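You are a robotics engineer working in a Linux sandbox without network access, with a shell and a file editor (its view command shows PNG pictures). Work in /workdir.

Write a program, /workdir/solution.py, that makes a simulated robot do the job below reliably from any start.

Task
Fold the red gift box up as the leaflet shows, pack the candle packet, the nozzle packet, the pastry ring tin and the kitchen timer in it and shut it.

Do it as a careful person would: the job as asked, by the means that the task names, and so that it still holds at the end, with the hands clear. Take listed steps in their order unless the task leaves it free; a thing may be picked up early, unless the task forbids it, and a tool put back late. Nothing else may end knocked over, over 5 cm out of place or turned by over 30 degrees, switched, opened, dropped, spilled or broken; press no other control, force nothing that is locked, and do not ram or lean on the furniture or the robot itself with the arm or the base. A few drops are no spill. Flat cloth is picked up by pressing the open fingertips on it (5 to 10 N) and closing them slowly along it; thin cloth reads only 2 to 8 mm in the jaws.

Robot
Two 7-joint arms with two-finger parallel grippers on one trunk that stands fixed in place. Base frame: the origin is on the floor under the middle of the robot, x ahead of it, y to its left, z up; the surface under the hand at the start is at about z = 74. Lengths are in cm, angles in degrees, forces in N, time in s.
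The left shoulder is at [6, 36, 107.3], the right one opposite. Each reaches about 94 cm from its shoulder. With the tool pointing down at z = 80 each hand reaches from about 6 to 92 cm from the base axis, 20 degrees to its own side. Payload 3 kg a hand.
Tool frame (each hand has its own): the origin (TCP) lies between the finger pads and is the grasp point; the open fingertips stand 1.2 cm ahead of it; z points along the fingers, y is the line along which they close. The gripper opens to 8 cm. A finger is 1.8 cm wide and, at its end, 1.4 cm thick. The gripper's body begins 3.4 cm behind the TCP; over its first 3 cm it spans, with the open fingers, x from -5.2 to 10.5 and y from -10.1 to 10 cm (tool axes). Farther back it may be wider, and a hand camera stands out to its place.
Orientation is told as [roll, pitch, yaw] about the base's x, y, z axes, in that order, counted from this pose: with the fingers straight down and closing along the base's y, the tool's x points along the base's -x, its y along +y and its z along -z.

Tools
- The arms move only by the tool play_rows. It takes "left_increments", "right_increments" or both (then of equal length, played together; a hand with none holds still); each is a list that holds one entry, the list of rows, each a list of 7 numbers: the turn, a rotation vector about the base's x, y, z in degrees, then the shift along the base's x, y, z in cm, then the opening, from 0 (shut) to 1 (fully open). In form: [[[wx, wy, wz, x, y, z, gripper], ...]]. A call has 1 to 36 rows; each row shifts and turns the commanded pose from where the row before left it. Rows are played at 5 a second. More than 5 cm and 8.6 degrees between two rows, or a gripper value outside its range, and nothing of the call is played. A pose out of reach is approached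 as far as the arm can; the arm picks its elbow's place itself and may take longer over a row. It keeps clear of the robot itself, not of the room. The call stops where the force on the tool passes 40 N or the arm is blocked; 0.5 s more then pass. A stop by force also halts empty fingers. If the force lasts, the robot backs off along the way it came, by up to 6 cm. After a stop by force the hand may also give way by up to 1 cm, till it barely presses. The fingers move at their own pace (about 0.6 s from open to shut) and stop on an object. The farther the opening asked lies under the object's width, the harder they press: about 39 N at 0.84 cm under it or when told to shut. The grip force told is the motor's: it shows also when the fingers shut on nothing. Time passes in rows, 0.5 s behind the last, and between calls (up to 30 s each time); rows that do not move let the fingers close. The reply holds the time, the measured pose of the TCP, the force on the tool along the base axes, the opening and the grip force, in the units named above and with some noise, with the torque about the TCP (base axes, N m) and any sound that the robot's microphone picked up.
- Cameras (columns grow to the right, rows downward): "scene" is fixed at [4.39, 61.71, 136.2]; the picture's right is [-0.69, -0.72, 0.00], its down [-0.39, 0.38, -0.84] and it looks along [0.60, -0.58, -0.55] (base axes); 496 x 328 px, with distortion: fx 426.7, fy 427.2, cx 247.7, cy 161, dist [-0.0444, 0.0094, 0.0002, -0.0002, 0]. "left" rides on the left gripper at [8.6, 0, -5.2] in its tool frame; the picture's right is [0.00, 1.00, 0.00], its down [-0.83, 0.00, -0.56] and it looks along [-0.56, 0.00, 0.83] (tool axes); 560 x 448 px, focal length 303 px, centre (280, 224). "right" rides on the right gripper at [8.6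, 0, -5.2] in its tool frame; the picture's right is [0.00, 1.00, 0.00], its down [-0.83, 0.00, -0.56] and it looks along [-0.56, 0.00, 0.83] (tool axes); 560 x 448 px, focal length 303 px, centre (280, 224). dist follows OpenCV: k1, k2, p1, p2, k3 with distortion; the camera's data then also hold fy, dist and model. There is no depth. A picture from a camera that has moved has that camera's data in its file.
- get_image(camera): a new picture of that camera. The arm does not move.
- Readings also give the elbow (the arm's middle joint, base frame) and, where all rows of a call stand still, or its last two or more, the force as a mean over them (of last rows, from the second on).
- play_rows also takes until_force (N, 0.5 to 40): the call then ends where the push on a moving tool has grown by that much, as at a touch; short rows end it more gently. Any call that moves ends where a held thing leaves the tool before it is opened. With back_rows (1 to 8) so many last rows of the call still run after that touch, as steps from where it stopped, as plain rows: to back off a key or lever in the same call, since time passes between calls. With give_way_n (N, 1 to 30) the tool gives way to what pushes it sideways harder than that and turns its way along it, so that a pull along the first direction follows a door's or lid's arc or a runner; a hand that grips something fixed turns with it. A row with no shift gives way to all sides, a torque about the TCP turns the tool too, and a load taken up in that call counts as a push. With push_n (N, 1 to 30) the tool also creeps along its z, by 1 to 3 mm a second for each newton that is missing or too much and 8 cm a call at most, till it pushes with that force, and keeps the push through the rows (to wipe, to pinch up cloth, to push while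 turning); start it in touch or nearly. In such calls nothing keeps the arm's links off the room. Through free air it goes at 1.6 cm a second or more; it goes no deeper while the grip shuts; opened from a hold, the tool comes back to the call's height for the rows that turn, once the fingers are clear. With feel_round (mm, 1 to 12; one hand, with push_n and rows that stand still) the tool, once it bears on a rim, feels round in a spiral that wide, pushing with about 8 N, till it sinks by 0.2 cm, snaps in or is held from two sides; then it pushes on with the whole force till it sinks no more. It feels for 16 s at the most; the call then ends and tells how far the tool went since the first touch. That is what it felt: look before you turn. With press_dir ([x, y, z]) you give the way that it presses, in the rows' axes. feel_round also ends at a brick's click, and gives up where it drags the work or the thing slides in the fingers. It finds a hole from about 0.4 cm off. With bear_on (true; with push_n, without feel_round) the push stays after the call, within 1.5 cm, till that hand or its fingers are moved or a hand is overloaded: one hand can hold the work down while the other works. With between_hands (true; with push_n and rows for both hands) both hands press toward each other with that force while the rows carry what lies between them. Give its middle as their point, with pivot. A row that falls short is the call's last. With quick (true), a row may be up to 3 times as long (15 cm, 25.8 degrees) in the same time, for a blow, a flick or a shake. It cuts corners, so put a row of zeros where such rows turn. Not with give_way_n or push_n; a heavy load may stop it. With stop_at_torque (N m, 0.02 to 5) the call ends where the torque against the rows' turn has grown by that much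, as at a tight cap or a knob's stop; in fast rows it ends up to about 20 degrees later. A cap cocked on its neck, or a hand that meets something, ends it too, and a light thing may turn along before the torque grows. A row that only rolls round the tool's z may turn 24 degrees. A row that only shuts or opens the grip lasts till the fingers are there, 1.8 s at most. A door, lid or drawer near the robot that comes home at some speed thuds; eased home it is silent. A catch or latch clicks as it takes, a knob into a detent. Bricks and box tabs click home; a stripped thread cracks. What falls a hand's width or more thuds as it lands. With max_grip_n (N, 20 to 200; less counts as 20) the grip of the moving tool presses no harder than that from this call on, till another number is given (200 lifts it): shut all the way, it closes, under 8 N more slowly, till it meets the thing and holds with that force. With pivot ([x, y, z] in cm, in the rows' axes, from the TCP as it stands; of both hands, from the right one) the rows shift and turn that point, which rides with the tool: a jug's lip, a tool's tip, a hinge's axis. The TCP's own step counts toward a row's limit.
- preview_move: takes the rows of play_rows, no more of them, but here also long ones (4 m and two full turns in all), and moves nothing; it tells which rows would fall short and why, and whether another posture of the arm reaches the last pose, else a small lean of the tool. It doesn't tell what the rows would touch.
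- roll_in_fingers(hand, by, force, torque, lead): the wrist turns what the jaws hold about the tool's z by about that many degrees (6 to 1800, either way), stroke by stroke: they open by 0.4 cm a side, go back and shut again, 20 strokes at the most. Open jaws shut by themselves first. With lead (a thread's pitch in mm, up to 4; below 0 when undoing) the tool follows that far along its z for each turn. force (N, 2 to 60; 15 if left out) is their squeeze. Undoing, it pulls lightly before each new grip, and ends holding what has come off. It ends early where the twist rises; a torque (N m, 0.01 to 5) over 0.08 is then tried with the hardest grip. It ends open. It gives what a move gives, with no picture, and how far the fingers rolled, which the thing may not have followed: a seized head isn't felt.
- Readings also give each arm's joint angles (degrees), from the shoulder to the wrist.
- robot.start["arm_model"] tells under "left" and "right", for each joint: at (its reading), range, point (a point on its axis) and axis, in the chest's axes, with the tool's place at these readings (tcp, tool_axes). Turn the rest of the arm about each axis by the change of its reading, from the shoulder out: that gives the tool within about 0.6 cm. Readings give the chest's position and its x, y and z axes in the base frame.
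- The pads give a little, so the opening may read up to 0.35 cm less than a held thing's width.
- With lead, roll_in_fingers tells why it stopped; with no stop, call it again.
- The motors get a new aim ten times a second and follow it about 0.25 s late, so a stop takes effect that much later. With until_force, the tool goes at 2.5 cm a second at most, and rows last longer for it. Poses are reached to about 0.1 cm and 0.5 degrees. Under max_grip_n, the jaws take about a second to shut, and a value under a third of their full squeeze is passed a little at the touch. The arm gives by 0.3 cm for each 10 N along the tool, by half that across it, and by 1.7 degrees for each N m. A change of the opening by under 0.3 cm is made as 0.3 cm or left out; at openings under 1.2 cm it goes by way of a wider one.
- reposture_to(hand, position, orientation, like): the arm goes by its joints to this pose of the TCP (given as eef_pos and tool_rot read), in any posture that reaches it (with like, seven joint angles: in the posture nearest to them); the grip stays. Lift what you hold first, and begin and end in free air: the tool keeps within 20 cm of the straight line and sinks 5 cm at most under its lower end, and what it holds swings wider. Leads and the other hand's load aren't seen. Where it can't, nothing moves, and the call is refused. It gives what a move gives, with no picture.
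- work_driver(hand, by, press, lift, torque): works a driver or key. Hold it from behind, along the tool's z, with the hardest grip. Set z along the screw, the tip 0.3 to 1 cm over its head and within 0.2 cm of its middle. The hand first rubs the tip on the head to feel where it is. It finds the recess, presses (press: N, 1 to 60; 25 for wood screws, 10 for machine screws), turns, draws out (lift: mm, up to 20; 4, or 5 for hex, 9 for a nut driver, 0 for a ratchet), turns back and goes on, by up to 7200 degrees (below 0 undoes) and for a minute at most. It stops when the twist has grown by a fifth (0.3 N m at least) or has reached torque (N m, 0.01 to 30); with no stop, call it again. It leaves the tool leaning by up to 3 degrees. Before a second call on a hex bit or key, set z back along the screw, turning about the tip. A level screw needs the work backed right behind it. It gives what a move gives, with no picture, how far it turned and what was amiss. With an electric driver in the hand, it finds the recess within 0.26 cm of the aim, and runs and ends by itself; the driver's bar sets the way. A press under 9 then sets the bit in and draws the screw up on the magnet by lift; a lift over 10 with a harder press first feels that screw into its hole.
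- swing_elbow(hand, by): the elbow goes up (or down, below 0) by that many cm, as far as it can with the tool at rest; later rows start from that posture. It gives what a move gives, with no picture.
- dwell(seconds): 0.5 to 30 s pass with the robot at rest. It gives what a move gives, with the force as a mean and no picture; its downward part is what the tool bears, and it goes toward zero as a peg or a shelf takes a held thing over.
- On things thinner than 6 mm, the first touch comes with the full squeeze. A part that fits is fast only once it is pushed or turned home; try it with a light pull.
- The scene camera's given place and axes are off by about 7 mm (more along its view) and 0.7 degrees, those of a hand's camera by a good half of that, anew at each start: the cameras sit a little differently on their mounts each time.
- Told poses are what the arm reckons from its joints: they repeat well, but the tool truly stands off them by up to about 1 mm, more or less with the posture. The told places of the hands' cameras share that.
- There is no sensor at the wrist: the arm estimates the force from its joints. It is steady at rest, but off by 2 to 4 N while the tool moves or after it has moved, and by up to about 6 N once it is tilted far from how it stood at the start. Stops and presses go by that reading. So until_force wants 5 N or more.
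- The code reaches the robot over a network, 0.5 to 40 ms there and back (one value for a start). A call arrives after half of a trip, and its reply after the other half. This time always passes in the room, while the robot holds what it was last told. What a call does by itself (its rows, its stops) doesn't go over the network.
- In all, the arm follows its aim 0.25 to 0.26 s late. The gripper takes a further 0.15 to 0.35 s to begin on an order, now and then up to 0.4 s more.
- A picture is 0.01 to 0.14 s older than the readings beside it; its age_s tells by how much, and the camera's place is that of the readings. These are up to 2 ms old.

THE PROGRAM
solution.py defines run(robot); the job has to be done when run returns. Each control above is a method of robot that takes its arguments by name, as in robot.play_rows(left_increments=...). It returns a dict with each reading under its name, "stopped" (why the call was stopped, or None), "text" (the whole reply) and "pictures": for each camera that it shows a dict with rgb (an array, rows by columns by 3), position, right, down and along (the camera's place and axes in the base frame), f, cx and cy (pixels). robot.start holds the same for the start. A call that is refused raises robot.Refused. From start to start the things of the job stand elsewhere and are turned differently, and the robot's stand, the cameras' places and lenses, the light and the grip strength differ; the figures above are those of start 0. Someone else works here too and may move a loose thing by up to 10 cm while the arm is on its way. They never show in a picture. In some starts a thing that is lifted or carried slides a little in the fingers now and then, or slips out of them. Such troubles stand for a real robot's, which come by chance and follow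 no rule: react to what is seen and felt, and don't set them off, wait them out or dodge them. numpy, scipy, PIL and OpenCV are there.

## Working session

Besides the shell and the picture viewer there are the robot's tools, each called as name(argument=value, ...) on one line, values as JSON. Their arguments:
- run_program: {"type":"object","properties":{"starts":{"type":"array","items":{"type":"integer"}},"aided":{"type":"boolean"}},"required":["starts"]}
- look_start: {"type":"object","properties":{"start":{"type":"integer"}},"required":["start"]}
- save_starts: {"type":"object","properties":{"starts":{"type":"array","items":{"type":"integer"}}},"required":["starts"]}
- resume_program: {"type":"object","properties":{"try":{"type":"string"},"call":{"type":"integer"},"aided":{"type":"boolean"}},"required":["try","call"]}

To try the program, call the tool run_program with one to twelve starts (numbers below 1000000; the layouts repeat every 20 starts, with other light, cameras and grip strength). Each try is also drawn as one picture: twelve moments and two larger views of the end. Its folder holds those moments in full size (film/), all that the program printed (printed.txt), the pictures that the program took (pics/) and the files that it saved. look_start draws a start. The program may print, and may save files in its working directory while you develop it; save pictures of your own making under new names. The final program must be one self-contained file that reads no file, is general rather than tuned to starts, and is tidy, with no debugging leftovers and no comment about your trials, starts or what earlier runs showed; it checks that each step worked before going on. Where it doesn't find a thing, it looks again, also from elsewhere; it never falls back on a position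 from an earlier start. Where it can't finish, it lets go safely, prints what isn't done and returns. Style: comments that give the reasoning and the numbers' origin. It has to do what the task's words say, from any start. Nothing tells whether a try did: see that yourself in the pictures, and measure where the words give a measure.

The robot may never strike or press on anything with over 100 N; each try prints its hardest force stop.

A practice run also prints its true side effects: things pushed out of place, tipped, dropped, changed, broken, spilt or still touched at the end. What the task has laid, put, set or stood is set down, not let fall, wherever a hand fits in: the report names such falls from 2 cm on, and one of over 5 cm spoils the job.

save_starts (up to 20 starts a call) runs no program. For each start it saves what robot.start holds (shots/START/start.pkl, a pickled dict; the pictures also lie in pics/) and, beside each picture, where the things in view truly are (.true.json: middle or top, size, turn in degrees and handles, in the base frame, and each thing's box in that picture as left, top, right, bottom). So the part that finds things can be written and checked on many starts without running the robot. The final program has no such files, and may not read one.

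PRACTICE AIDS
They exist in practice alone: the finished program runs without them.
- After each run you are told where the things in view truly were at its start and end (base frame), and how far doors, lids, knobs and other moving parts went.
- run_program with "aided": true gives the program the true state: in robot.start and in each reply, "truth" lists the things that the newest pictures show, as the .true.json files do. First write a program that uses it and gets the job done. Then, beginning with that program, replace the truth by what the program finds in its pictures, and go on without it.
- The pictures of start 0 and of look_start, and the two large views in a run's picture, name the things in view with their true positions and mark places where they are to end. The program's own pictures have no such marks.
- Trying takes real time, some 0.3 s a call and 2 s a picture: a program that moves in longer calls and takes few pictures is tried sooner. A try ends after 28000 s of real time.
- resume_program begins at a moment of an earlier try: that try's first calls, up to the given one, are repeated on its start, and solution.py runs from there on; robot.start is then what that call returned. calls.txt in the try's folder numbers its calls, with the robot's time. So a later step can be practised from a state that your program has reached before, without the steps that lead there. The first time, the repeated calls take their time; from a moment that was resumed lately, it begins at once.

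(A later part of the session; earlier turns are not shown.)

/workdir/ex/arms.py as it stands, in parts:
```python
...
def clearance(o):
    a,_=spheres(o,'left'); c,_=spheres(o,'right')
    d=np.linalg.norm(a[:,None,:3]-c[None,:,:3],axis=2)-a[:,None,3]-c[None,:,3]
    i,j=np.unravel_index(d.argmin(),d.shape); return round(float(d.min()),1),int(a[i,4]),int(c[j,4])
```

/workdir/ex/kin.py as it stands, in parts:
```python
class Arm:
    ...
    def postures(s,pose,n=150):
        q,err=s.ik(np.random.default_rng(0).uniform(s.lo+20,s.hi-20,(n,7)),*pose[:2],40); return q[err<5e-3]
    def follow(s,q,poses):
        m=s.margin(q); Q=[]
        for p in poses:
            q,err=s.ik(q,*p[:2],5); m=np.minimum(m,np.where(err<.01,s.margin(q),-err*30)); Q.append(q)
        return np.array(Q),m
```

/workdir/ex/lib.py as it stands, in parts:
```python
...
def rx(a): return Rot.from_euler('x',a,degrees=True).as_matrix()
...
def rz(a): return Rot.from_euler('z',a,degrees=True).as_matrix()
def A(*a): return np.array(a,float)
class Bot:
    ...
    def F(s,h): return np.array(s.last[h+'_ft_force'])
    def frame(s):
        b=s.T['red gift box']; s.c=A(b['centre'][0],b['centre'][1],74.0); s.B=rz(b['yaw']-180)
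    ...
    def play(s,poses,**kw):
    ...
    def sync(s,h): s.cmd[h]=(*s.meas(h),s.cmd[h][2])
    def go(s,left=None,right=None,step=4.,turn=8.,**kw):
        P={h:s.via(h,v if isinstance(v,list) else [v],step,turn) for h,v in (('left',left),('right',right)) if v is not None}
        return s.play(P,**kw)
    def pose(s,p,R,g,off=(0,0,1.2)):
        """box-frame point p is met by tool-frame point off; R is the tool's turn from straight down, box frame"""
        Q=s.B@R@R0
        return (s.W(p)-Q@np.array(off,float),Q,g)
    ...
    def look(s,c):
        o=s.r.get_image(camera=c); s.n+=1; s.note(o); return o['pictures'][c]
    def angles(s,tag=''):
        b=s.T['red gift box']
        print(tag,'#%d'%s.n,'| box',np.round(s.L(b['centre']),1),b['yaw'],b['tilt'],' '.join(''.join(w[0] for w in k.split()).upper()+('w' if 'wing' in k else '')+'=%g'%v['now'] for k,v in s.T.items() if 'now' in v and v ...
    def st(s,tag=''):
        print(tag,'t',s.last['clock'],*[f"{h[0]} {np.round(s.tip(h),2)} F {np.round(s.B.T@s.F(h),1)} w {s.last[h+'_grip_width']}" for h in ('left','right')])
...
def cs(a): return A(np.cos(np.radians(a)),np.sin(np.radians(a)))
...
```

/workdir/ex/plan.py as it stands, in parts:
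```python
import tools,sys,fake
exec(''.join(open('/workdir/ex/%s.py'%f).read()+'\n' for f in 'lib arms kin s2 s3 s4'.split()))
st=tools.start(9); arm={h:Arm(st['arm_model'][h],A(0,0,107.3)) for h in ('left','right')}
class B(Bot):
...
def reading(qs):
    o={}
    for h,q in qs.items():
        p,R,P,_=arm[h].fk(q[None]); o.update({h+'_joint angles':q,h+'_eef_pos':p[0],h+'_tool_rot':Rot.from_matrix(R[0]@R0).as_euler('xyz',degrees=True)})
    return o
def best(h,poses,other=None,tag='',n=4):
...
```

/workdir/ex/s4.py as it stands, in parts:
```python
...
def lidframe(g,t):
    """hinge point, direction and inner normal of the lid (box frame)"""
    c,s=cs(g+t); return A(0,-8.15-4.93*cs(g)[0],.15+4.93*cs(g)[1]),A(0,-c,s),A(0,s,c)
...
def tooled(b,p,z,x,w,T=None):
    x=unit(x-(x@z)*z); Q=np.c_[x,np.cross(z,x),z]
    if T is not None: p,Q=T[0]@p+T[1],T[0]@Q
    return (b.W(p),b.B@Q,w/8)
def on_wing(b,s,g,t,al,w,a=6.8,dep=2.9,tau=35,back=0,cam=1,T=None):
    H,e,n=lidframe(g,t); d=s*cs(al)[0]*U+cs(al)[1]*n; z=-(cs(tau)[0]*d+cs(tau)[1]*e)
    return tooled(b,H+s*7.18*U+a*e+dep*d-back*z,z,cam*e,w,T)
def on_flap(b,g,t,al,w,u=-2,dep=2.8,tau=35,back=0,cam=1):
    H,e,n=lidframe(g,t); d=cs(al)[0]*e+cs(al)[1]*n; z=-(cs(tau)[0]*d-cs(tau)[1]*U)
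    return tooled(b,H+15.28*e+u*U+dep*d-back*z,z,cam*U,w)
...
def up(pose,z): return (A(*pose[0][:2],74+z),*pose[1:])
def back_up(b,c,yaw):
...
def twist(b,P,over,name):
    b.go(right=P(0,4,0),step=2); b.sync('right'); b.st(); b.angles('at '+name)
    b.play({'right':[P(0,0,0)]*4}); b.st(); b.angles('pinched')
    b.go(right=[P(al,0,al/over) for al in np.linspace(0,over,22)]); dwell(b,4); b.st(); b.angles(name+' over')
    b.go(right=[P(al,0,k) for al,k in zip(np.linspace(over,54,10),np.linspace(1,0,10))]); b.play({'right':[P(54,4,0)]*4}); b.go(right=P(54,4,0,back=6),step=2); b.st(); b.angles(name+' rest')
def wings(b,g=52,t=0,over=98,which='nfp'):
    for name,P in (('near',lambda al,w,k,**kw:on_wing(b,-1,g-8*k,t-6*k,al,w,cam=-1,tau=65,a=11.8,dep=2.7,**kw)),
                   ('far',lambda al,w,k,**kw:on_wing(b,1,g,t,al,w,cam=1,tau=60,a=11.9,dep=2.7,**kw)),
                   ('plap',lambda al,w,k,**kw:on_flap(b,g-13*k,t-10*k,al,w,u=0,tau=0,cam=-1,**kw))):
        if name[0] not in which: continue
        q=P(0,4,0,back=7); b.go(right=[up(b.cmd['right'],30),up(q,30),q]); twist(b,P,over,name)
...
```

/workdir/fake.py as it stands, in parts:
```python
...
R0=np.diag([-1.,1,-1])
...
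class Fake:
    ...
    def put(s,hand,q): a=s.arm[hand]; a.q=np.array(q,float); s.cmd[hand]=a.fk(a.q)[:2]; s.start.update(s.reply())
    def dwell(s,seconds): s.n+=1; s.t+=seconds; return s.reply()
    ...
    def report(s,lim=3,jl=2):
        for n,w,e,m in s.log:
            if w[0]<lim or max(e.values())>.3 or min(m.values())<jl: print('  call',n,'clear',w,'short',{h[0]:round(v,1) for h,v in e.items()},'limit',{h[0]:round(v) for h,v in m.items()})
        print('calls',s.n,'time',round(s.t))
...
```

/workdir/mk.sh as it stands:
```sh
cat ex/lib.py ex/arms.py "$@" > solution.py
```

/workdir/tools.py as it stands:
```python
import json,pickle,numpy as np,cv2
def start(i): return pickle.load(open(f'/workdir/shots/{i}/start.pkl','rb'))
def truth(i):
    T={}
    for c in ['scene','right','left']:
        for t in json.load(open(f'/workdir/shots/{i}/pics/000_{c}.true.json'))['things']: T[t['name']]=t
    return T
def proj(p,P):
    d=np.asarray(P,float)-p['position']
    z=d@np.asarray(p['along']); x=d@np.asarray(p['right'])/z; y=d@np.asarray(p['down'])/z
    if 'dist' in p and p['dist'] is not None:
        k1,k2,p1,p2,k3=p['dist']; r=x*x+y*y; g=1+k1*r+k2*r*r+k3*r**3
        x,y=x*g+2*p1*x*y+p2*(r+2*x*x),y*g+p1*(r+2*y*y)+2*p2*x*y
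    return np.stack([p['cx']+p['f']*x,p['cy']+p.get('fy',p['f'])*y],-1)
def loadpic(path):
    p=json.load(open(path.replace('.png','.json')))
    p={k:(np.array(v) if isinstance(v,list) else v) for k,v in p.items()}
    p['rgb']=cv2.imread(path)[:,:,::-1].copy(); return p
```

resume_program(try="042_start9", call=122, aided=true)

```text
start 9: the program ran to its end; ended at 360 s after 42 calls; force stops 0; side effects: gift front is still touched; gift inner is still touched; picture: runs/043_start9/film.png
truly, at the start (base frame, cm): red gift box middle [51.3, -20.3, 74.1], turned 175.0 degrees; candle packet middle [52.9, 28.6, 75.4], turned -85.0 degrees; red gift box inside top [51.3, -20.5, 74.3], turned 175.0 degrees; nozzle packet middle [46.8, 14.3, 75.4], turned -80.0 degrees; pastry ring tin middle [45.2, 27.7, 75.4], turned -173.0 degrees; kitchen timer middle [54.5, 15.2, 75.4], turned -173.0 degrees; white goods tray middle [50.0, 21.2, 74.6], turned -173.0 degrees; red gift box right side middle [41.2, -19.4, 74.1], turned to -0.0 degrees (shut 90.0, open 0.0); red gift box back wall middle [50.4, -30.9, 74.1], turned to -0.0 degrees (shut 90.0, open 0.0); red gift box left side middle [61.4, -21.2, 74.1], turned to -0.0 degrees (shut 90.0, open 0.0); red gift box front wall middle [52.2, -9.7, 74.1], turned to -0.0 degrees (shut 90.0, open 0.0); red gift box right back ear middle [40.3, -30.0, 74.1], turned to 0.0 degrees (shut 90.0, open 0.0); red gift box wall top middle [52.5, -6.9, 74.1], turned to -0.0 degrees (shut 90.0, open 0.0); red gift box right front ear middle [42.2, -8.7, 74.1], turned to -0.0 degrees (shut 90.0, open 0.0); red gift box left back ear middle [60.5, -31.7, 74.1], turned to 0.0 degrees (shut 90.0, open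 0.0); red gift box left front ear middle [62.3, -10.5, 74.1], turned to -0.0 degrees (shut 90.0, open 0.0)
truly, at the end (base frame, cm): red gift box middle [47.1, -27.0, 74.2], turned -160.0 degrees; red gift box inside top [47.1, -27.2, 74.3], turned -160.0 degrees; red gift box inner wall middle [44.4, -20.0, 76.7], turned to 96.9 degrees (shut 90.0, open 0.0); red gift box front wall middle [44.2, -19.3, 76.6], turned to 89.6 degrees (shut 90.0, open 0.0); red gift box wall top middle [44.3, -19.7, 79.1], turned to 83.6 degrees (shut 90.0, open 0.0); red gift box right front ear middle [39.9, -21.3, 76.7], turned to 89.6 degrees (shut 90.0, open 0.0); red gift box left side middle [54.3, -24.3, 76.6], turned to 89.0 degrees (shut 90.0, open 0.0); red gift box right side middle [39.8, -29.7, 76.6], turned to 89.0 degrees (shut 90.0, open 0.0); red gift box right back ear middle [45.2, -36.1, 76.6], turned to 88.9 degrees (shut 90.0, open 0.0); red gift box left back ear middle [54.5, -32.9, 76.6], turned to 84.0 degrees (shut 90.0, open 0.0); red gift box back wall middle [50.6, -36.6, 75.5], turned to 34.5 degrees (shut 90.0, open 0.0); red gift box right lid wing middle [45.1, -47.9, 81.3], turned to 0.3 degrees (shut 90.0, open 0.0); red gift box lid middle [53.5, -44.4, 81.1], turned to -1.1 degrees (shut 90.0, open 0.0); red gift box left lid wing middle [62.1, -41.5, 81.3], turned to 0.7 degrees (shut 90.0, open 0.0); red gift box lid flap middle [56.3, -52.0, 86.5], turned to 1.2 degrees (shut 90.0, open 0.0); red gift box leaflet middle [87.2, -13.3, 87.3], turned -92.0 degrees
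truly, parts that move: red gift box right side turns from 90 (shut) to 0 (open) degrees: -0 at the start, -0 to 90.1 on the way, 89 at the end; red gift box back wall turns from 90 (shut) to 0 (open) degrees: -0 at the start, -0.1 to 87.8 on the way, 34.5 at the end; red gift box left side turns from 90 (shut) to 0 (open) degrees: -0 at the start, -0 to 89 on the way, 89 at the end; red gift box front wall turns from 90 (shut) to 0 (open) degrees: -0 at the start, -0 to 90.5 on the way, 89.6 at the end; red gift box right back ear turns from 90 (shut) to 0 (open) degrees: 0 at the start, 0 to 90 on the way, 88.9 at the end; red gift box wall top turns from 90 (shut) to 0 (open) degrees: -0 at the start, -0 to 97.3 on the way, 83.6 at the end; red gift box right front ear turns from 90 (shut) to 0 (open) degrees: -0 at the start, -0 to 94.5 on the way, 89.6 at the end; red gift box left back ear turns from 90 (shut) to 0 (open) degrees: 0 at the start, 0 to 89.4 on the way, 84 at the end
88.9 RS=89 LS=89 LF=1.3
 t 310.2 l [0.03 7.83 2.49] F [ 1.1 -0.4  1.8] w 0.96 r [ -6.81 -18.84  11.9 ] F [ 0.  -0.9  1. ] w 0.0
near over #21 | box [ 0.1 -0.   0.2] -160.0 0 WT=83.5 RFE=89.6 BW=34.5 IW=96.9 FW=89.6 LBE=84 L=-1.1 RBE=88.9 RS=89 LS=89 LF=1.2
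 t 315.8 l [0.04 7.82 2.49] F [ 1.2 -1.4  1.1] w 0.96 r [ -9.91 -18.18  19.11] F [-0.1 -0.6  0.7] w 3.99
near rest #24 | box [ 0.1 -0.   0.2] -160.0 0 WT=83.5 RFE=89.6 BW=34.5 IW=96.9 FW=89.6 LBE=84 L=-1.1 RBE=88.9 RS=89 LS=89 LF=1.2
 t 321.2 l [0.03 7.83 2.48] F [ 0.3 -2.4  1.9] w 0.96 r [  9.27 -17.91  12.64] F [-0.6  0.3  1.9] w 3.99
at far #26 | box [ 0.1 -0.   0.2] -160.0 0 WT=83.5 RFE=89.6 BW=34.5 IW=96.9 FW=89.6 LBE=84 L=-1.1 RBE=88.9 RS=89 LLWw=0.7 LS=89 LF=1.2
 t 322.5 l [0.03 7.83 2.48] F [-0.2 -1.7  3.3] w 0.96 r [  9.36 -17.85  12.53] F [-1.8  1.2  2.6] w 0.0
pinched #27 | box [ 0.1 -0.   0.2] -160.0 0 WT=83.5 RFE=89.6 BW=34.5 IW=96.9 FW=89.6 LBE=84 L=-1.1 RBE=88.9 RS=89 LLWw=0.7 LS=89 LF=1.2
 t 332.0 l [0.03 7.83 2.48] F [-0.8  0.3  1.1] w 0.96 r [  6.95 -16.27  13.87] F [-0.3 -0.8  0. ] w 0.0
far over #29 | box [ 0.1 -0.   0.2] -160.0 0 WT=83.5 RFE=89.6 BW=34.5 IW=96.9 FW=89.6 LBE=84 L=-1.1 RBE=88.9 RS=89 LLWw=0.7 LS=89 LF=1.2
 t 337.4 l [0.03 7.83 2.48] F [-0.4 -2.1  1.3] w 0.96 r [ 10.23 -17.84  19.21] F [0.1 1.4 1.2] w 3.99
far rest #32 | box [ 0.1 -0.   0.2] -160.0 0 WT=83.5 RFE=89.6 BW=34.5 IW=96.9 FW=89.6 LBE=84 L=-1.1 RBE=88.9 RS=89 LLWw=0.7 LS=89 LF=1.2
 t 341.8 l [0.02 7.83 2.49] F [ 0.1 -0.6  1.3] w 0.96 r [  0.1  -21.59  17.26] F [-0.6 -1.4  1.1] w 3.99
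at plap #34 | box [0.  0.  0.2] -160.0 0 WT=83.5 RFE=89.6 IW=96.9 FW=89.6 LBE=84 L=-1.1 RBE=88.9 RS=89 LLWw=0.7 LS=89 LF=1.2
 t 343.1 l [0.03 7.83 2.48] F [0.3 0.1 2.2] w 0.96 r [ -0.04 -21.55  17.36] F [ 0.1 -1.8  0. ] w 0.0
pinched #35 | box [ 0.1 -0.   0.2] -160.0 0 WT=83.5 RFE=89.6 IW=96.9 FW=89.6 LBE=84 L=-1.1 RBE=88.9 RS=89 LLWw=0.7 LS=89 LF=1.2
 t 352.5 l [0.03 7.83 2.48] F [-1.7 -1.8  0.4] w 0.96 r [ -0.03 -24.26  11.91] F [-2.2  2.3 -0.5] w 0.0
plap over #37 | box [ 0.1 -0.   0.2] -160.0 0 WT=83.6 RFE=89.6 IW=96.9 FW=89.6 LBE=84 L=-1.1 RBE=88.9 RS=89 LLWw=0.7 LS=89 LF=1.2
 t 358.1 l [0.04 7.82 2.48] F [-0.6 -1.6  1.2] w 0.96 r [ -0.04 -18.45  23.4 ] F [-0.9  0.3 -0.6] w 3.99
plap rest #40 | box [ 0.1 -0.   0.2] -160.0 0 WT=83.6 RFE=89.6 BW=34.5 IW=96.9 FW=89.6 LBE=84 L=-1.1 RBE=88.9 RS=89 LS=89 LF=1.2
 #42 | box [ 0.1 -0.   0.2] -160.0 0 WT=83.6 RFE=89.6 BW=34.5 IW=96.9 FW=89.6 LBE=84 L=-1.1 RBE=88.9 RS=89 LLWw=0.7 LS=89
```

```bash
cd /workdir; head -50 runs/043_start9/printed.txt | cut -c1-220
```

```text
clock: 261.7
left_eef_pos: [45.03, 19.98, 100.02]
left_tool_rot: [0.1, 0.3, -0.1]
left_ft_force: [1.0, -0.2, 0.8]
left_torque: [0.02, 0.11, 0.02]
left_grip_width: 7.99
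left_gripper_force: 0.1
left_joint angles: [32.7, -16.2, -10.4, 147.3, -3.9, 49.0, 25.1]
left_elbow: [5.89, 37.81, 139.91]
right_eef_pos: [39.72, -33.5, 107.24]
right_tool_rot: [0.0, -0.1, 0.0]
right_ft_force: [0.5, -0.5, -0.6]
right_torque: [0.11, -0.02, 0.09]
right_grip_width: 0.0
right_gripper_force: 0.0
right_joint angles: [-1.6, -38.6, 5.4, 154.2, 3.7, 64.2, 1.0]
right_elbow: [-7.28, -34.81, 137.1]
chest position: [-0.0, 0.01, 107.3]
chest axes: [[1.0, 0.0, 0.0], [0.0, 1.0, 0.0], [0.0, 0.0, 1.0]]
 t 266.4 l [-8.67 43.47 24.8 ] F [ 1.  -0.9  2.2] w 7.99 r [-0.45  7.79  2.54] F [-2.  -0.3  1.5] w 0.96
pinched #6 | box [-0.  -0.1  0.2] -180.0 0 WT=84.2 RFE=89.6 IW=96.3 FW=89.5 LBE=81.4 RBE=89.5 RS=88.9 LS=88.9
 t 269.9 l [-8.67 43.47 24.8 ] F [ 0.6 -0.1 -0.2] w 7.99 r [-0.46  0.31 13.7 ] F [ 0.4 -0.8  2.5] w 1.02
50 #7 | box [ 0.1 -3.6  6.4] -178.0 44 WT=84 RFE=90 BW=37.2 IW=96.6 FW=90.5 LBE=84.4 L=7 RBE=89.2 RS=89 LLWw=0.7 LS=88.9
 t 277.5 l [-8.69 43.48 24.81] F [ 0.8 -2.2  0.7] w 7.99 r [ -0.32 -10.98  16.27] F [ 3.1 -6.2 18.9] w 0.99
91 #9 | box [-0.  -8.8  8.3] -178.0 88 WT=83.9 RFE=90 BW=87.8 IW=96.6 FW=90.5 LBE=89.4 RBE=89.4 RS=89 LLWw=0.7 LS=89
 t 282.0 l [-8.68 43.47 24.81] F [ 1.1 -1.5  1.3] w 7.99 r [-0.36  7.88  2.62] F [-2.9 -2.1  9.1] w 0.96
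back #10 | box [0.  0.  0.2] 180.0 0 WT=83.9 RFE=89.6 BW=34.9 IW=96.6 FW=89.5 LBE=84.1 L=-0.9 RBE=88.9 RS=89 LLWw=0.7 LS=89
 t 283.9 l [14.22 44.82 24.8 ] F [-0.3 -2.6  0. ] w 7.99 r [-0.36  7.83  2.63] F [-0.4  0.   4.9] w 0.96
carried #11 | box [0.  0.  0.2] -160.0 0 WT=83.9 RFE=89.6 BW=34.7 IW=96.6 FW=89.7 LBE=84.1 L=-1.1 RBE=88.9 RS=89 LLWw=0.7 LS=89
 t 287.3 l [14.21 44.8  24.8 ] F [ 0.2 -4.1 -0.1] w 7.99 r [1.94 7.78 9.1 ] F [-1.3  0.3  1.6] w 3.96
let go #13 | box [0.  0.  0.1] -160.0 0 WT=83.4 RFE=89.6 BW=34.6 IW=95.7 FW=89.4 LBE=84.1 L=-1.1 RBE=88.9 RS=89 LLWw=0.7 LS=89
held #16 | box [ 0.1 -0.   0.2] -160.0 0 WT=83.5 RFE=89.6 BW=34.5 IW=97 FW=89.6 LBE=84 L=-1.1 RBE=88.9 RS=89 LS=89 LF=1.3
 t 299.5 l [0.03 7.83 2.49] F [-0.4 -1.7 -1.1] w 0.96 r [ -9.49 -17.73  12.4 ] F [ 1.3 -2.  -0.6] w 3.96
at near #18 | box [ 0.1 -0.   0.2] -160.0 0 WT=83.5 RFE=89.6 BW=34.5 IW=96.9 FW=89.6 LBE=84 L=-1.1 RBE=88.9 RS=89 LS=89 LF=1.3
 t 300.8 l [0.03 7.83 2.49] F [ 0.1 -1.6 -1.5] w 0.96 r [ -9.32 -17.79  12.43] F [ 0.5 -2.5  0.2] w 0.0
pinched #19 | box [0.  0.  0.2] -160.0 0 WT=83.5 RFE=89.6 BW=34.5 IW=96.9 FW=89.6 LBE=84 L=-1.1 RBE=88.9 RS=89 LS=89 LF=1.3
 t 310.2 l [0.03 7.83 2.49] F [ 1.1 -0.4  1.8] w 0.96 r [ -6.81 -18.84  11.9 ] F [ 0.  -0.9  1. ] w 0.0
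near over #21 | box [ 0.1 -0.   0.2] -160.0 0 WT=83.5 RFE=89.6 BW=34.5 IW=96.9 FW=89.6 LBE=84 L=-1.1 RBE=88.9 RS=89 LS=89 LF=1.2
 t 315.8 l [0.04 7.82 2.49] F [ 1.2 -1.4  1.1] w 0.96 r [ -9.91 -18.18  19.11] F [-0.1 -0.6  0.7] w 3.99
near rest #24 | box [ 0.1 -0.   0.2] -160.0 0 WT=83.5 RFE=89.6 BW=34.5 IW=96.9 FW=89.6 LBE=84 L=-1.1 RBE=88.9 RS=89 LS=89 LF=1.2
 t 321.2 l [0.03 7.83 2.48] F [ 0.3 -2.4  1.9] w 0.96 r [  9.27 -17.91  12.64] F [-0.6  0.3  1.9] w 3.99
at far #26 | box [ 0.1 -0.   0.2] -160.0 0 WT=83.5 RFE=89.6 BW=34.5 IW=96.9 FW=89.6 LBE=84 L=-1.1 RBE=88.9 RS=89 LLWw=0.7 LS=89 LF=1.2
 t 322.5 l [0.03 7.83 2.48] F [-0.2 -1.7  3.3] w 0.96 r [  9.36 -17.85  12.53] F [-1.8  1.2  2.6] w 0.0
pinched #27 | box [ 0.1 -0.   0.2] -160.0 0 WT=83.5 RFE=89.6 BW=34.5 IW=96.9 FW=89.6 LBE=84 L=-1.1 RBE=88.9 RS=89 LLWw=0.7 LS=89 LF=1.2
 t 332.0 l [0.03 7.83 2.48] F [-0.8  0.3  1.1] w 0.96 r [  6.95 -16.27  13.87] F [-0.3 -0.8  0. ] w 0.0
far over #29 | box [ 0.1 -0.   0.2] -160.0 0 WT=83.5 RFE=89.6 BW=34.5 IW=96.9 FW=89.6 LBE=84 L=-1.1 RBE=88.9 RS=89 LLWw=0.7 LS=89 LF=1.2
 t 337.4 l [0.03 7.83 2.48] F [-0.4 -2.1  1.3] w 0.96 r [ 10.23 -17.84  19.21] F [0.1 1.4 1.2] w 3.99
far rest #32 | box [ 0.1 -0.   0.2] -160.0 0 WT=83.5 RFE=89.6 BW=34.5 IW=96.9 FW=89.6 LBE=84 L=-1.1 RBE=88.9 RS=89 LLWw=0.7 LS=89 LF=1.2
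 t 341.8 l [0.02 7.83 2.49] F [ 0.1 -0.6  1.3] w 0.96 r [  0.1  -21.59  17.26] F [-0.6 -1.4  1.1] w 3.99
at plap #34 | box [0.  0.  0.2] -160.0 0 WT=83.5 RFE=89.6 IW=96.9 FW=89.6 LBE=84 L=-1.1 RBE=88.9 RS=89 LLWw=0.7 LS=89 LF=1.2
```

View /workdir/runs/043_start9/film.png

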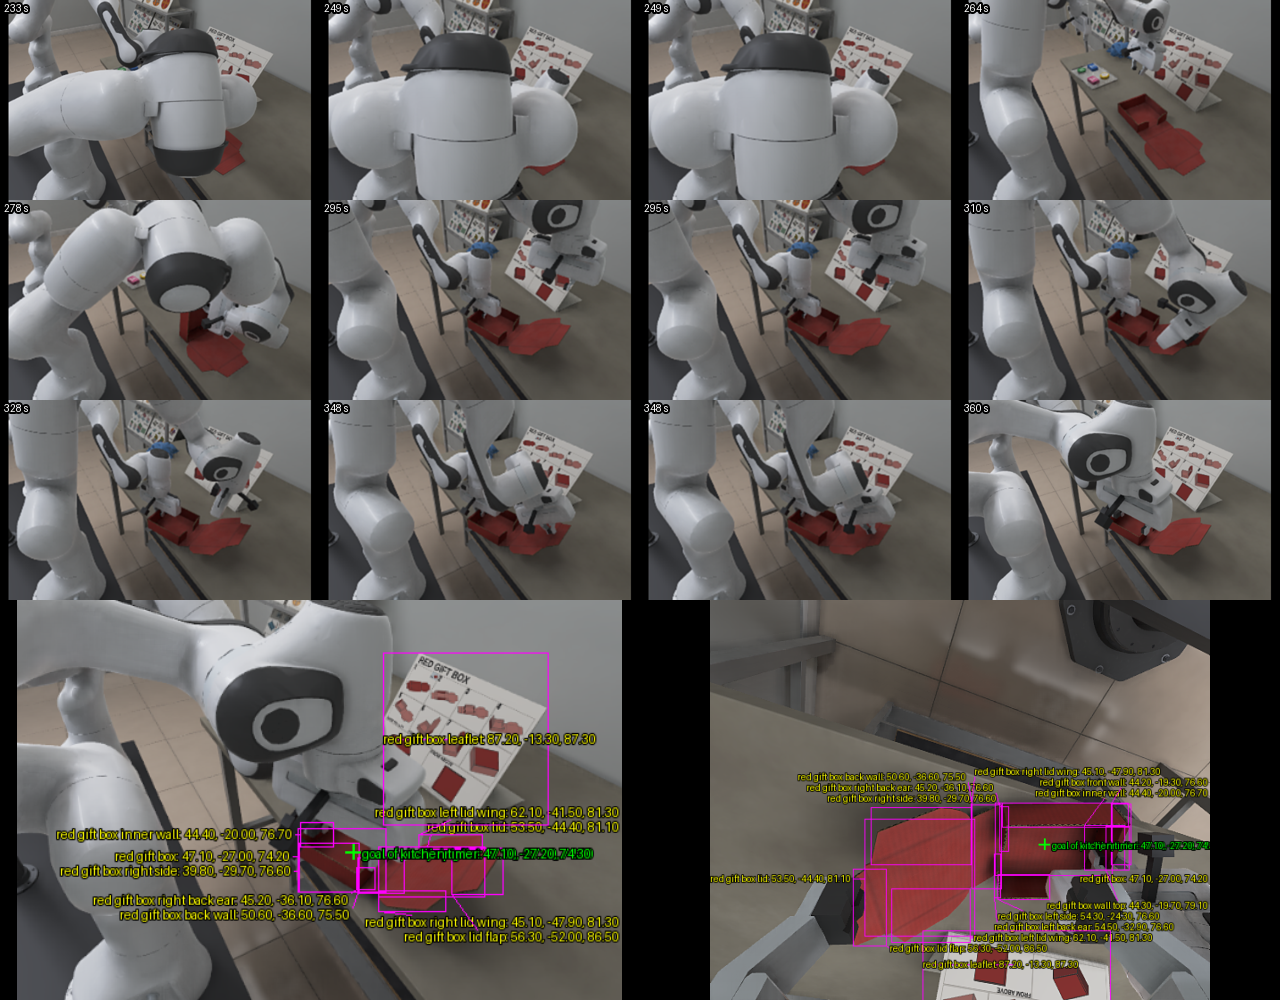

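```bash
cd /workdir
cat > ex/t5.py <<'E'
exec(open('/workdir/ex/plan.py').read())
def marg(poses):
    a=arm['right']; q=a.postures(poses[0],60)
    if not len(q): return -99
    Q,m=a.follow(q,poses); el=np.array([a.fk(x)[2][:,3] for x in Q]); return np.where((el[:,:,2].min(0)>92)&(Q[:,:,5].min(0)>0)&(el[0,:,1]<-36)&(el[0,:,1]>-55),m,-99).max()
for cx in (44,47):
  for g in (26,34,42):
    out=[]
    for yaw in (5,12,20):
      b=B((cx,-27),yaw); t=0; ms=[]
      for name,P in (('near',lambda al,w,k,**kw:on_wing(b,-1,g,t,al,w,cam=-1,tau=65,a=11.8,dep=2.7,**kw)),
                   ('far',lambda al,w,k,**kw:on_wing(b,1,g,t,al,w,cam=1,tau=65,a=11.9,dep=2.7,**kw)),
                   ('plap',lambda al,w,k,**kw:on_flap(b,g,t,al,w,u=0,tau=0,cam=-1,**kw))):
        ms.append(marg([P(0,0,0,back=6),P(0,0,0,back=3)]+[P(al,0,al/98) for al in np.linspace(0,105,11)]))
      out.append('yaw %d: %s'%(yaw,np.round(ms)))
    print(cx,g,' '.join(out))
E
python ex/t5.py; grep -n "" runs/043_start9/calls.txt | sed -n '120,145p'
```

```text
44 26 yaw 5: [24. 39. 24.] yaw 12: [31. 29. 27.] yaw 20: [ 40. -99.  31.]
44 34 yaw 5: [16. 41. 21.] yaw 12: [26. 42. 25.] yaw 20: [32. 31. 29.]
44 42 yaw 5: [12. 37. 20.] yaw 12: [18. 41. 24.] yaw 20: [23. 45. 27.]
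47 26 yaw 5: [28. 32. 28.] yaw 12: [ 36. -99.  30.] yaw 20: [ 45. -99.  35.]
47 34 yaw 5: [21. 43. 26.] yaw 12: [30. 33. 29.] yaw 20: [ 37. -99.  33.]
47 42 yaw 5: [15. 42. 25.] yaw 12: [21. 45. 29.] yaw 20: [29. 35. 32.]
120:120 253.1 s play_rows
121:121 254.9 s play_rows
122:122 255.8 s play_rows
123:123 258.3 s play_rows
124:124 261.7 s reposture_to
125:125 261.7 s get_image
126:126 263.6 s play_rows
127:127 265.3 s play_rows
128:128 266.4 s play_rows
129:129 269.9 s play_rows
130:130 273.0 s play_rows
131:131 277.5 s dwell
132:132 282.0 s play_rows
133:133 283.9 s play_rows
134:134 286.4 s play_rows
135:135 287.3 s play_rows
136:136 289.8 s play_rows
137:137 294.6 s play_rows
138:138 295.7 s play_rows
139:139 298.2 s play_rows
140:140 299.5 s play_rows
141:141 300.8 s play_rows
142:142 305.7 s play_rows
143:143 310.2 s dwell
144:144 312.8 s play_rows
145:145 314.5 s play_rows
```

```bash
cd /workdir; python - <<'E'
s=open('ex/s4.py').read()
s=s[:s.index('def wings')]+'''def wings(b,over=102,which='nfp'):
    for name,P in (('near',lambda al,w,k,**kw:on_wing(b,-1,g,t,al,w,cam=-1,tau=65,a=11.8,dep=2.7,**kw)),
                   ('far',lambda al,w,k,**kw:on_wing(b,1,g,t,al,w,cam=1,tau=62,a=11.9,dep=2.7,**kw)),
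                   ('plap',lambda al,w,k,**kw:on_flap(b,g,t,al,w,u=0,tau=0,cam=-1,**kw))):
        if name[0] not in which: continue
        g,t=b.T['back wall']['now'],b.T['lid']['now']
        q=P(0,4,0,back=6); b.go(right=[up(b.cmd['right'],26),up(q,24),q]); twist(b,P,over,name)
def front_grip(b,w,z=3.7): return tooled(b,A(0,7.81,z),A(0,0,-1),-U,w)
def hold_front(b):
    b.go(right=b.pose((0,-22,30),rz(0),.5)); b.go(left=[up(front_grip(b,4),22),front_grip(b,4,9),front_grip(b,4)],step=3); b.sync('left'); b.play({'left':[front_grip(b,0)]*3})
def shift(b,c,yaw):
    b.c=A(*c,74); b.B=rz(yaw); b.go(left=front_grip(b,0,3.75),step=1.5,turn=4)
'''
s=s.replace("np.linspace(over,54,10)","np.linspace(over,50,10)").replace("P(54,4,0","P(50,4,0")
open('ex/s4.py','w').write(s)
E
cat > ex/r2.py <<'E'
def run(robot):
    b=Bot(robot); b.cmd['left']=(*b.cmd['left'][:2],0); b.go(right=(A(36,-45,102),rz(12)@R0,1)); shift(b,(44.5,-27),12); b.look('right'); b.angles('held'); wings(b); b.go(right=b.pose((-12,-16,30),rz(0),1)); b.look('right'); b.angles()
E
sh mk.sh ex/s2.py ex/s3.py ex/s4.py ex/r2.py
cat > ex/f1.py <<'E'
import fake,sys
exec(''.join(open('/workdir/ex/%s.py'%f).read()+'\n' for f in 'lib arms s2 s3 s4'.split()))
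for c in ((44.5,-27),):
    f=fake.Fake(9); f.put('left',[51.3,47.6,-0.8,96.0,0.6,36.4,50.5]); f.put('right',[95.0,-60.9,-111.1,134.6,-59.4,44.2,-63.0])
    b=Bot(f); b.st=lambda *a:0; b.angles=lambda t='':print(b.n,t,b.last['right_joint angles'],b.last['right_elbow']) if 'over' in t or t in('91','let go') else 0; b.T['red gift box'].update(centre=[53.7,-23.5,74],yaw=180)
    b.T['back wall']={'now':34}; b.T['lid']={'now':-1}
    back_up(b,(47,-27),20); hold_front(b); b.go(right=(A(36,-45,102),rz(12)@R0,1)); shift(b,c,12); wings(b); f.report(5,15)
E
python ex/f1.py | tail -12
```

```text
9 91 [-54.9, 49.9, 37.1, 107.6, 36.5, 96.5, -51.5] [26.4, -56.4, 122.6]
13 let go [-2.0, 16.7, 24.2, 134.2, -7.7, 50.9, 8.3] [22.4, -33.2, 135.4]
23 near over [3.9, 11.4, -30.7, 141.0, 31.2, 59.8, 36.4] [19.5, -39.3, 136.9]
31 far over [-11.0, 19.2, -7.8, 127.7, 40.4, 52.0, -160.4] [23.5, -40.6, 134.5]
39 plap over [40.1, 10.5, -48.6, 147.3, -77.4, 35.1, 50.5] [18.5, -33.6, 137.4]
  call 17 clear (13.3, 6, 8) short {'r': np.float64(0.0)} limit {'l': 41, 'r': 11}
  call 18 clear (13.6, 6, 8) short {'l': np.float64(0.0)} limit {'l': 44, 'r': 11}
  call 19 clear (13.2, 6, 8) short {'r': np.float64(0.0)} limit {'l': 47, 'r': 9}
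  call 38 clear (4.4, 6, 6) short {'r': np.float64(0.0)} limit {'l': 47, 'r': 25}
  call 40 clear (4.4, 6, 6) short {'r': np.float64(0.0)} limit {'l': 47, 'r': 25}
calls 42 time 98
```

resume_program(try="043_start9", call=138, aided=true)

```text
start 9: the program ran to its end; ended at 362 s after 29 calls; force stops 0; side effects: gift front is still touched; gift inner is still touched; picture: runs/044_start9/film.png
truly, at the start (base frame, cm): red gift box middle [51.3, -20.3, 74.1], turned 175.0 degrees; candle packet middle [52.9, 28.6, 75.4], turned -85.0 degrees; red gift box inside top [51.3, -20.5, 74.3], turned 175.0 degrees; nozzle packet middle [46.8, 14.3, 75.4], turned -80.0 degrees; pastry ring tin middle [45.2, 27.7, 75.4], turned -173.0 degrees; kitchen timer middle [54.5, 15.2, 75.4], turned -173.0 degrees; white goods tray middle [50.0, 21.2, 74.6], turned -173.0 degrees; red gift box right side middle [41.2, -19.4, 74.1], turned to -0.0 degrees (shut 90.0, open 0.0); red gift box back wall middle [50.4, -30.9, 74.1], turned to -0.0 degrees (shut 90.0, open 0.0); red gift box left side middle [61.4, -21.2, 74.1], turned to -0.0 degrees (shut 90.0, open 0.0); red gift box front wall middle [52.2, -9.7, 74.1], turned to -0.0 degrees (shut 90.0, open 0.0); red gift box right back ear middle [40.3, -30.0, 74.1], turned to 0.0 degrees (shut 90.0, open 0.0); red gift box wall top middle [52.5, -6.9, 74.1], turned to -0.0 degrees (shut 90.0, open 0.0); red gift box right front ear middle [42.2, -8.7, 74.1], turned to -0.0 degrees (shut 90.0, open 0.0); red gift box left back ear middle [60.5, -31.7, 74.1], turned to 0.0 degrees (shut 90.0, open 0.0); red gift box left front ear middle [62.3, -10.5, 74.1], turned to -0.0 degrees (shut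 90.0, open 0.0)
truly, at the end (base frame, cm): red gift box middle [44.5, -27.0, 74.2], turned -168.0 degrees; red gift box inside top [44.5, -27.2, 74.3], turned -168.0 degrees; red gift box inner wall middle [42.9, -19.7, 76.8], turned to 97.0 degrees (shut 90.0, open 0.0); red gift box front wall middle [42.8, -19.0, 76.7], turned to 89.6 degrees (shut 90.0, open 0.0); red gift box wall top middle [42.9, -19.4, 79.1], turned to 83.5 degrees (shut 90.0, open 0.0); red gift box right front ear middle [38.2, -20.4, 76.7], turned to 89.6 degrees (shut 90.0, open 0.0); red gift box right side middle [37.0, -28.6, 76.6], turned to 89.0 degrees (shut 90.0, open 0.0); red gift box left side middle [52.0, -25.4, 76.6], turned to 88.9 degrees (shut 90.0, open 0.0); red gift box right back ear middle [41.3, -35.8, 76.6], turned to 88.9 degrees (shut 90.0, open 0.0); red gift box left back ear middle [51.1, -33.9, 76.6], turned to 83.7 degrees (shut 90.0, open 0.0); red gift box back wall middle [46.7, -37.0, 75.5], turned to 33.2 degrees (shut 90.0, open 0.0); red gift box right lid wing middle [40.1, -46.6, 82.3], turned to 50.0 degrees (shut 90.0, open 0.0); red gift box lid flap middle [49.9, -51.9, 87.0], turned to 50.3 degrees (shut 90.0, open 0.0); red gift box lid middle [48.5, -45.3, 80.9], turned to -0.7 degrees (shut 90.0, open 0.0); red gift box left lid wing middle [56.6, -43.1, 82.3], turned to 49.9 degrees (shut 90.0, open 0.0); white goods tray middle [50.0, 21.2, 74.6], turned -173.0 degrees
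truly, parts that move: red gift box right side turns from 90 (shut) to 0 (open) degrees: -0 at the start, -0 to 89 on the way, 89 at the end; red gift box back wall turns from 90 (shut) to 0 (open) degrees: -0 at the start, -0.1 to 85.8 on the way, 33.2 at the end; red gift box left side turns from 90 (shut) to 0 (open) degrees: -0 at the start, -0 to 89 on the way, 88.9 at the end; red gift box front wall turns from 90 (shut) to 0 (open) degrees: -0 at the start, -0 to 90.5 on the way, 89.6 at the end; red gift box right back ear turns from 90 (shut) to 0 (open) degrees: 0 at the start, 0 to 89.5 on the way, 88.9 at the end; red gift box wall top turns from 90 (shut) to 0 (open) degrees: -0 at the start, -0 to 84.2 on the way, 83.5 at the end; red gift box right front ear turns from 90 (shut) to 0 (open) degrees: -0 at the start, -0 to 90 on the way, 89.6 at the end; red gift box left back ear turns from 90 (shut) to 0 (open) degrees: 0 at the start, 0 to 89.3 on the way, 83.7 at the end
.3
near over #8 | box [-0.  -0.1  0.2] -168.0 0 IW=97 FW=89.6 WT=83.5 RFE=89.6 RS=89 LS=89 RBE=88.9 LBE=83.5 BW=31.8 RLWw=101.2 LF=-7.5
 t 318.7 l [-0.02  7.79  2.52] F [ 1.6 -1.1  0.9] w 0.96 r [-10.31 -24.27  14.46] F [ 3.  -0.9  0.4] w 3.99
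near rest #11 | box [-0.  -0.1  0.2] -168.0 0 IW=97 FW=89.6 WT=83.5 RFE=89.6 RS=89 LS=89 RBE=88.9 LBE=83.7 BW=32.7 RLWw=50 LF=-1.5 L=-0.9
 t 323.8 l [-0.03  7.81  2.54] F [ 0.6 -3.2  1. ] w 0.96 r [  9.22 -21.59   8.56] F [-0.3 -0.5  2.4] w 3.99
at far #13 | box [0.  0.  0.2] -168.0 0 IW=97 FW=89.6 WT=83.5 RFE=89.6 RS=89 LS=89 RBE=88.9 LBE=83.7 BW=32.8 RLWw=50 LF=-1.5 L=-1
 t 325.1 l [-0.03  7.79  2.54] F [ 0.7 -3.2  1. ] w 0.96 r [  9.31 -21.53   8.57] F [ 0.8 -0.8  2.3] w 0.3
pinched #14 | box [0.  0.  0.2] -168.0 0 IW=97 FW=89.6 WT=83.5 RFE=89.6 RS=89 LS=89 RBE=88.9 LBE=83.8 BW=33 RLWw=50 LF=-1.5 L=-0.9
 t 334.5 l [-0.05  7.81  2.54] F [-0.5 -2.4  1.1] w 0.96 r [  6.8  -20.49  10.3 ] F [ 0.7 -3.3  0.6] w 0.3
far over #16 | box [0.  0.  0.2] -168.0 0 IW=97 FW=89.6 WT=83.5 RFE=89.6 RS=89 LS=89 RBE=88.9 LBE=83.8 BW=33.6 RLWw=50 LF=-1.5 L=-1.2 LLWw=101.7
 t 339.9 l [-0.02  7.79  2.53] F [-0.3  0.4  1.7] w 0.96 r [ 10.41 -24.04  14.53] F [0.2 1.  0.3] w 3.99
far rest #19 | box [-0.  -0.1  0.2] -168.0 0 IW=97 FW=89.6 WT=83.5 RFE=89.6 RS=89 LS=89 RBE=88.9 LBE=83.8 BW=33.6 RLWw=50 LF=-1.5 L=-1.3 LLWw=49.9
 t 344.5 l [-0.    7.83  2.53] F [ 0.7 -2.6  1.5] w 0.96 r [  0.06 -26.55  11.92] F [ 0.4 -1.7  1.4] w 3.99
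at plap #21 | box [0.  0.  0.2] -168.0 0 IW=97 FW=89.6 WT=83.5 RFE=89.6 RS=89 LS=89 RBE=88.9 LBE=83.8 BW=33.6 RLWw=50 LF=-1.5 L=-1.3 LLWw=49.9
 t 345.8 l [-0.01  7.83  2.53] F [ 0.7 -2.6  1.5] w 0.96 r [ -0.03 -26.51  11.93] F [ 0.7 -1.8  0.6] w 0.3
pinched #22 | box [0.  0.  0.2] -168.0 0 IW=97 FW=89.6 WT=83.5 RFE=89.6 RS=89 LS=89 RBE=88.9 LBE=83.9 BW=33.8 RLWw=50 L=-1.1 LLWw=49.9
 t 355.2 l [0.   7.84 2.52] F [ 1.1 -2.6 -0.8] w 0.96 r [ -0.01 -24.04  12.25] F [-3.5  1.9  1.6] w 0.3
plap over #24 | box [0.  0.  0.2] -168.0 0 IW=97 FW=89.6 WT=83.5 RFE=89.6 RS=89 LS=89 RBE=88.9 LBE=83.5 BW=31.8 RLWw=50 LF=100.9 L=1.5 LLWw=49.9
 t 360.8 l [-0.04  7.82  2.52] F [-0.5 -2.9  1. ] w 0.96 r [ -0.08 -26.24  18.65] F [-0.1 -0.3  0.7] w 3.99
plap rest #27 | box [-0.  -0.1  0.2] -168.0 0 IW=97 FW=89.6 WT=83.5 RFE=89.6 RS=89 LS=88.9 RBE=88.9 LBE=83.7 BW=33.1 RLWw=50 LF=50.3 L=-0.6 LLWw=49.9
 #29 | box [0.  0.  0.2] -168.0 0 IW=97 FW=89.6 WT=83.5 RFE=89.6 RS=89 LS=88.9 RBE=88.9 LBE=83.7 BW=33.2 RLWw=50 LF=50.3 L=-0.7 LLWw=49.9
```

```bash
cd /workdir
cat > ex/s5.py <<'E'
def gt(S):
    """back wall and lid crease angles when their sum is S"""
    g=np.interp(S,[33,60,90,120,135,150,180],[33,48,64,79,85,88,89]); return g,S-g
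def wing_push(b,s,S,u,a=11.5,n=2.5,lam=32,w=0,fwd=0,spin=0):
    H,e,nn=lidframe(*gt(S)); z=-(cs(lam)[1]*s*U+A(0,0,cs(lam)[0])); x=s*U*cs(lam)[0]-A(0,0,cs(lam)[1])
    z,x=rx(spin)@z,rx(spin)@x
    return tooled(b,H+a*e+n*nn+s*u*U+A(0,fwd,0)+.9*x-1.2*z,z,x,w)
E
cat > ex/t6.py <<'E'
exec(open('/workdir/ex/plan.py').read()); exec(open('/workdir/ex/s5.py').read())
def cands(h,poses,k=7):
    a=arm[h]; q=a.postures(poses[0],120)
    if not len(q): return []
    Q,m=a.follow(q,poses); el=np.array([a.fk(x)[2][:,3] for x in Q]); m=np.where((el[:,:,2].min(0)>95)&(Q[:,:,5].min(0)>0),m,-99); out=[]
    for i in np.argsort(-m):
        if m[i]<8 or len(out)>=k: break
        if any(np.linalg.norm(el[0,i]-o[2])<5 for o in out): continue
        out.append((m[i],Q[:,i],el[0,i]))
    return out
def pair(PL,PR):
    L,R=cands('left',PL),cands('right',PR); best=(-99,)
    for l in L:
        for r in R:
            cl=min(clearance(reading({'left':x,'right':y}))[0] for x,y in zip(l[1][::2],r[1][::2])); sc=min(l[0]/3,r[0]/3,cl)
            if sc>best[0]: best=(sc,'mL %.0f mR %.0f clear %.1f elbowL %s elbowR %s'%(l[0],r[0],cl,l[2].round(),r[2].round()),l[1][0].round(),r[1][0].round())
    return best if L and R else (0,'L %d R %d'%(len(L),len(R)))
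if __name__=='__main__':
  for c in ((46,-27),(52,-27),(48,-15)):
    for yaw,sl in ((-30,-1),(-10,-1),(12,-1),(12,1),(30,1),(50,1),(70,1)):
        b=B(c,yaw); SS=np.linspace(70,165,9)
        print(c,yaw,sl,*pair([wing_push(b,sl,S,7.3) for S in SS],[wing_push(b,-sl,S,7.3) for S in SS])[1:2])
E
time python ex/t6.py
```

```text
(46, -27) -30 -1 mL 36 mR 44 clear 12.7 elbowL [ -4.   7. 118.] elbowR [ 16. -54. 133.]
(46, -27) -10 -1 mL 44 mR 34 clear 10.3 elbowL [  7.   6. 120.] elbowR [ 21. -59. 124.]
(46, -27) 12 -1 L 0 R 6
(46, -27) 12 1 L 0 R 0
(46, -27) 30 1 L 0 R 0
(46, -27) 50 1 L 0 R 0
(46, -27) 70 1 mL 45 mR 13 clear 12.7 elbowL [ 29.  16. 119.] elbowR [  8. -69. 109.]
(52, -27) -30 -1 mL 35 mR 51 clear 12.7 elbowL [ 16.  11. 126.] elbowR [ 22. -47. 134.]
(52, -27) -10 -1 mL 42 mR 38 clear 10.7 elbowL [ 13.   6. 118.] elbowR [ 26. -54. 126.]
(52, -27) 12 -1 L 0 R 6
(52, -27) 12 1 L 0 R 7
(52, -27) 30 1 L 0 R 7
(52, -27) 50 1 L 0 R 7
(52, -27) 70 1 L 0 R 7
(48, -15) -30 -1 mL 38 mR 45 clear 12.7 elbowL [ -9.  10. 120.] elbowR [ 20. -33. 136.]
(48, -15) -10 -1 mL 34 mR 51 clear 12.7 elbowL [ -3.   8. 121.] elbowR [ 25. -41. 133.]
(48, -15) 12 -1 mL 40 mR 33 clear 9.1 elbowL [  5.   6. 119.] elbowR [ 32. -48. 123.]
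(48, -15) 12 1 L 0 R 2
(48, -15) 30 1 L 0 R 7
(48, -15) 50 1 mL 42 mR 17 clear 9.5 elbowL [ 32.  19. 117.] elbowR [ 15. -34. 139.]
(48, -15) 70 1 mL 55 mR 18 clear 9.5 elbowL [ 26.  18. 125.] elbowR [ 19. -36. 137.]
real	0m3.798s
user	0m3.548s
sys	0m0.107s
```

```bash
cd /workdir; cat >> ex/s5.py <<'E'
GOODS=(('kitchen timer',5.5,(-3.6,1.2),3.5),('nozzle packet',4.4,(3.3,1.7),4.1),('candle packet',4.2,(-3.1,-3.35),None),('pastry ring tin',5.3,(3.7,-2.8),None))
def pack(b):
    h='left'; b.go(left=(A(42,18,100),R0,1)); b.look(h); b.frame()
    for name,w,(u,v),push in GOODS:
        t=b.T[name]; yaw=(t['yaw']+90)%180-90 if 'packet' in name else 0; g=min(1,(w+2)/8)
        P=lambda z,g:(A(*t['centre'][:2],74+z+1.2),rz(yaw)@R0,g)
        b.go(left=[P(12,g),P(4,g)]); b.sync(h); b.go(left=P(1.25,g),step=1.5); b.play({h:[P(1.25,0)]*3},max_grip_n=20); dwell(b,.5); b.st(name); f0=b.F(h)
        Q=lambda z,g,v=v:b.pose((u,v,z),np.eye(3),g)
        b.go(left=[P(11,0),Q(11,0),Q(4,0)]); dwell(b,.5); b.st('carried'); b.sync(h)
        b.go(left=Q(1.0,0),step=.4,until_force=5); b.st('down'); b.sync(h); p,R,_=b.cmd[h]; g=(b.last['left_grip_width']+.6)/8
        b.play({h:[(p,R,g)]*4}); b.go(left=(p+A(0,0,6),R,g),step=2)
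        if push:
            v0=v-w/2-2; b.go(left=[Q(7,0,v0),Q(7,0,v0)]); b.go(left=[Q(1.2,0,v0),Q(1.2,0,push-w/2-1.4),Q(1.2,0,push-w/2-1.8),Q(7,0,push-w/2-1.8)],step=1)
        b.go(left=up(b.cmd[h],14)); print(name,b.L(b.T[name]['centre']),b.T[name]['yaw'],b.T[name]['tilt']); b.angles()
E
cat > ex/r2.py <<'E'
def run(robot):
    b=Bot(robot); b.cmd['left']=(*b.cmd['left'][:2],0); b.go(right=(A(42,-52,106),R0,1)); shift(b,(52,-24),-22); b.play({'left':[front_grip(b,4)]*4}); b.go(left=front_grip(b,4,16)); b.angles('let go')
    pack(b); b.go(left=b.pose((-8,0,24),rz(0),1)); b.look('left')
E
sh mk.sh ex/s2.py ex/s3.py ex/s4.py ex/s5.py ex/r2.py; tail -2 runs/044_start9/calls.txt
```

```text
166 362.3 s play_rows
167 362.3 s get_image
```

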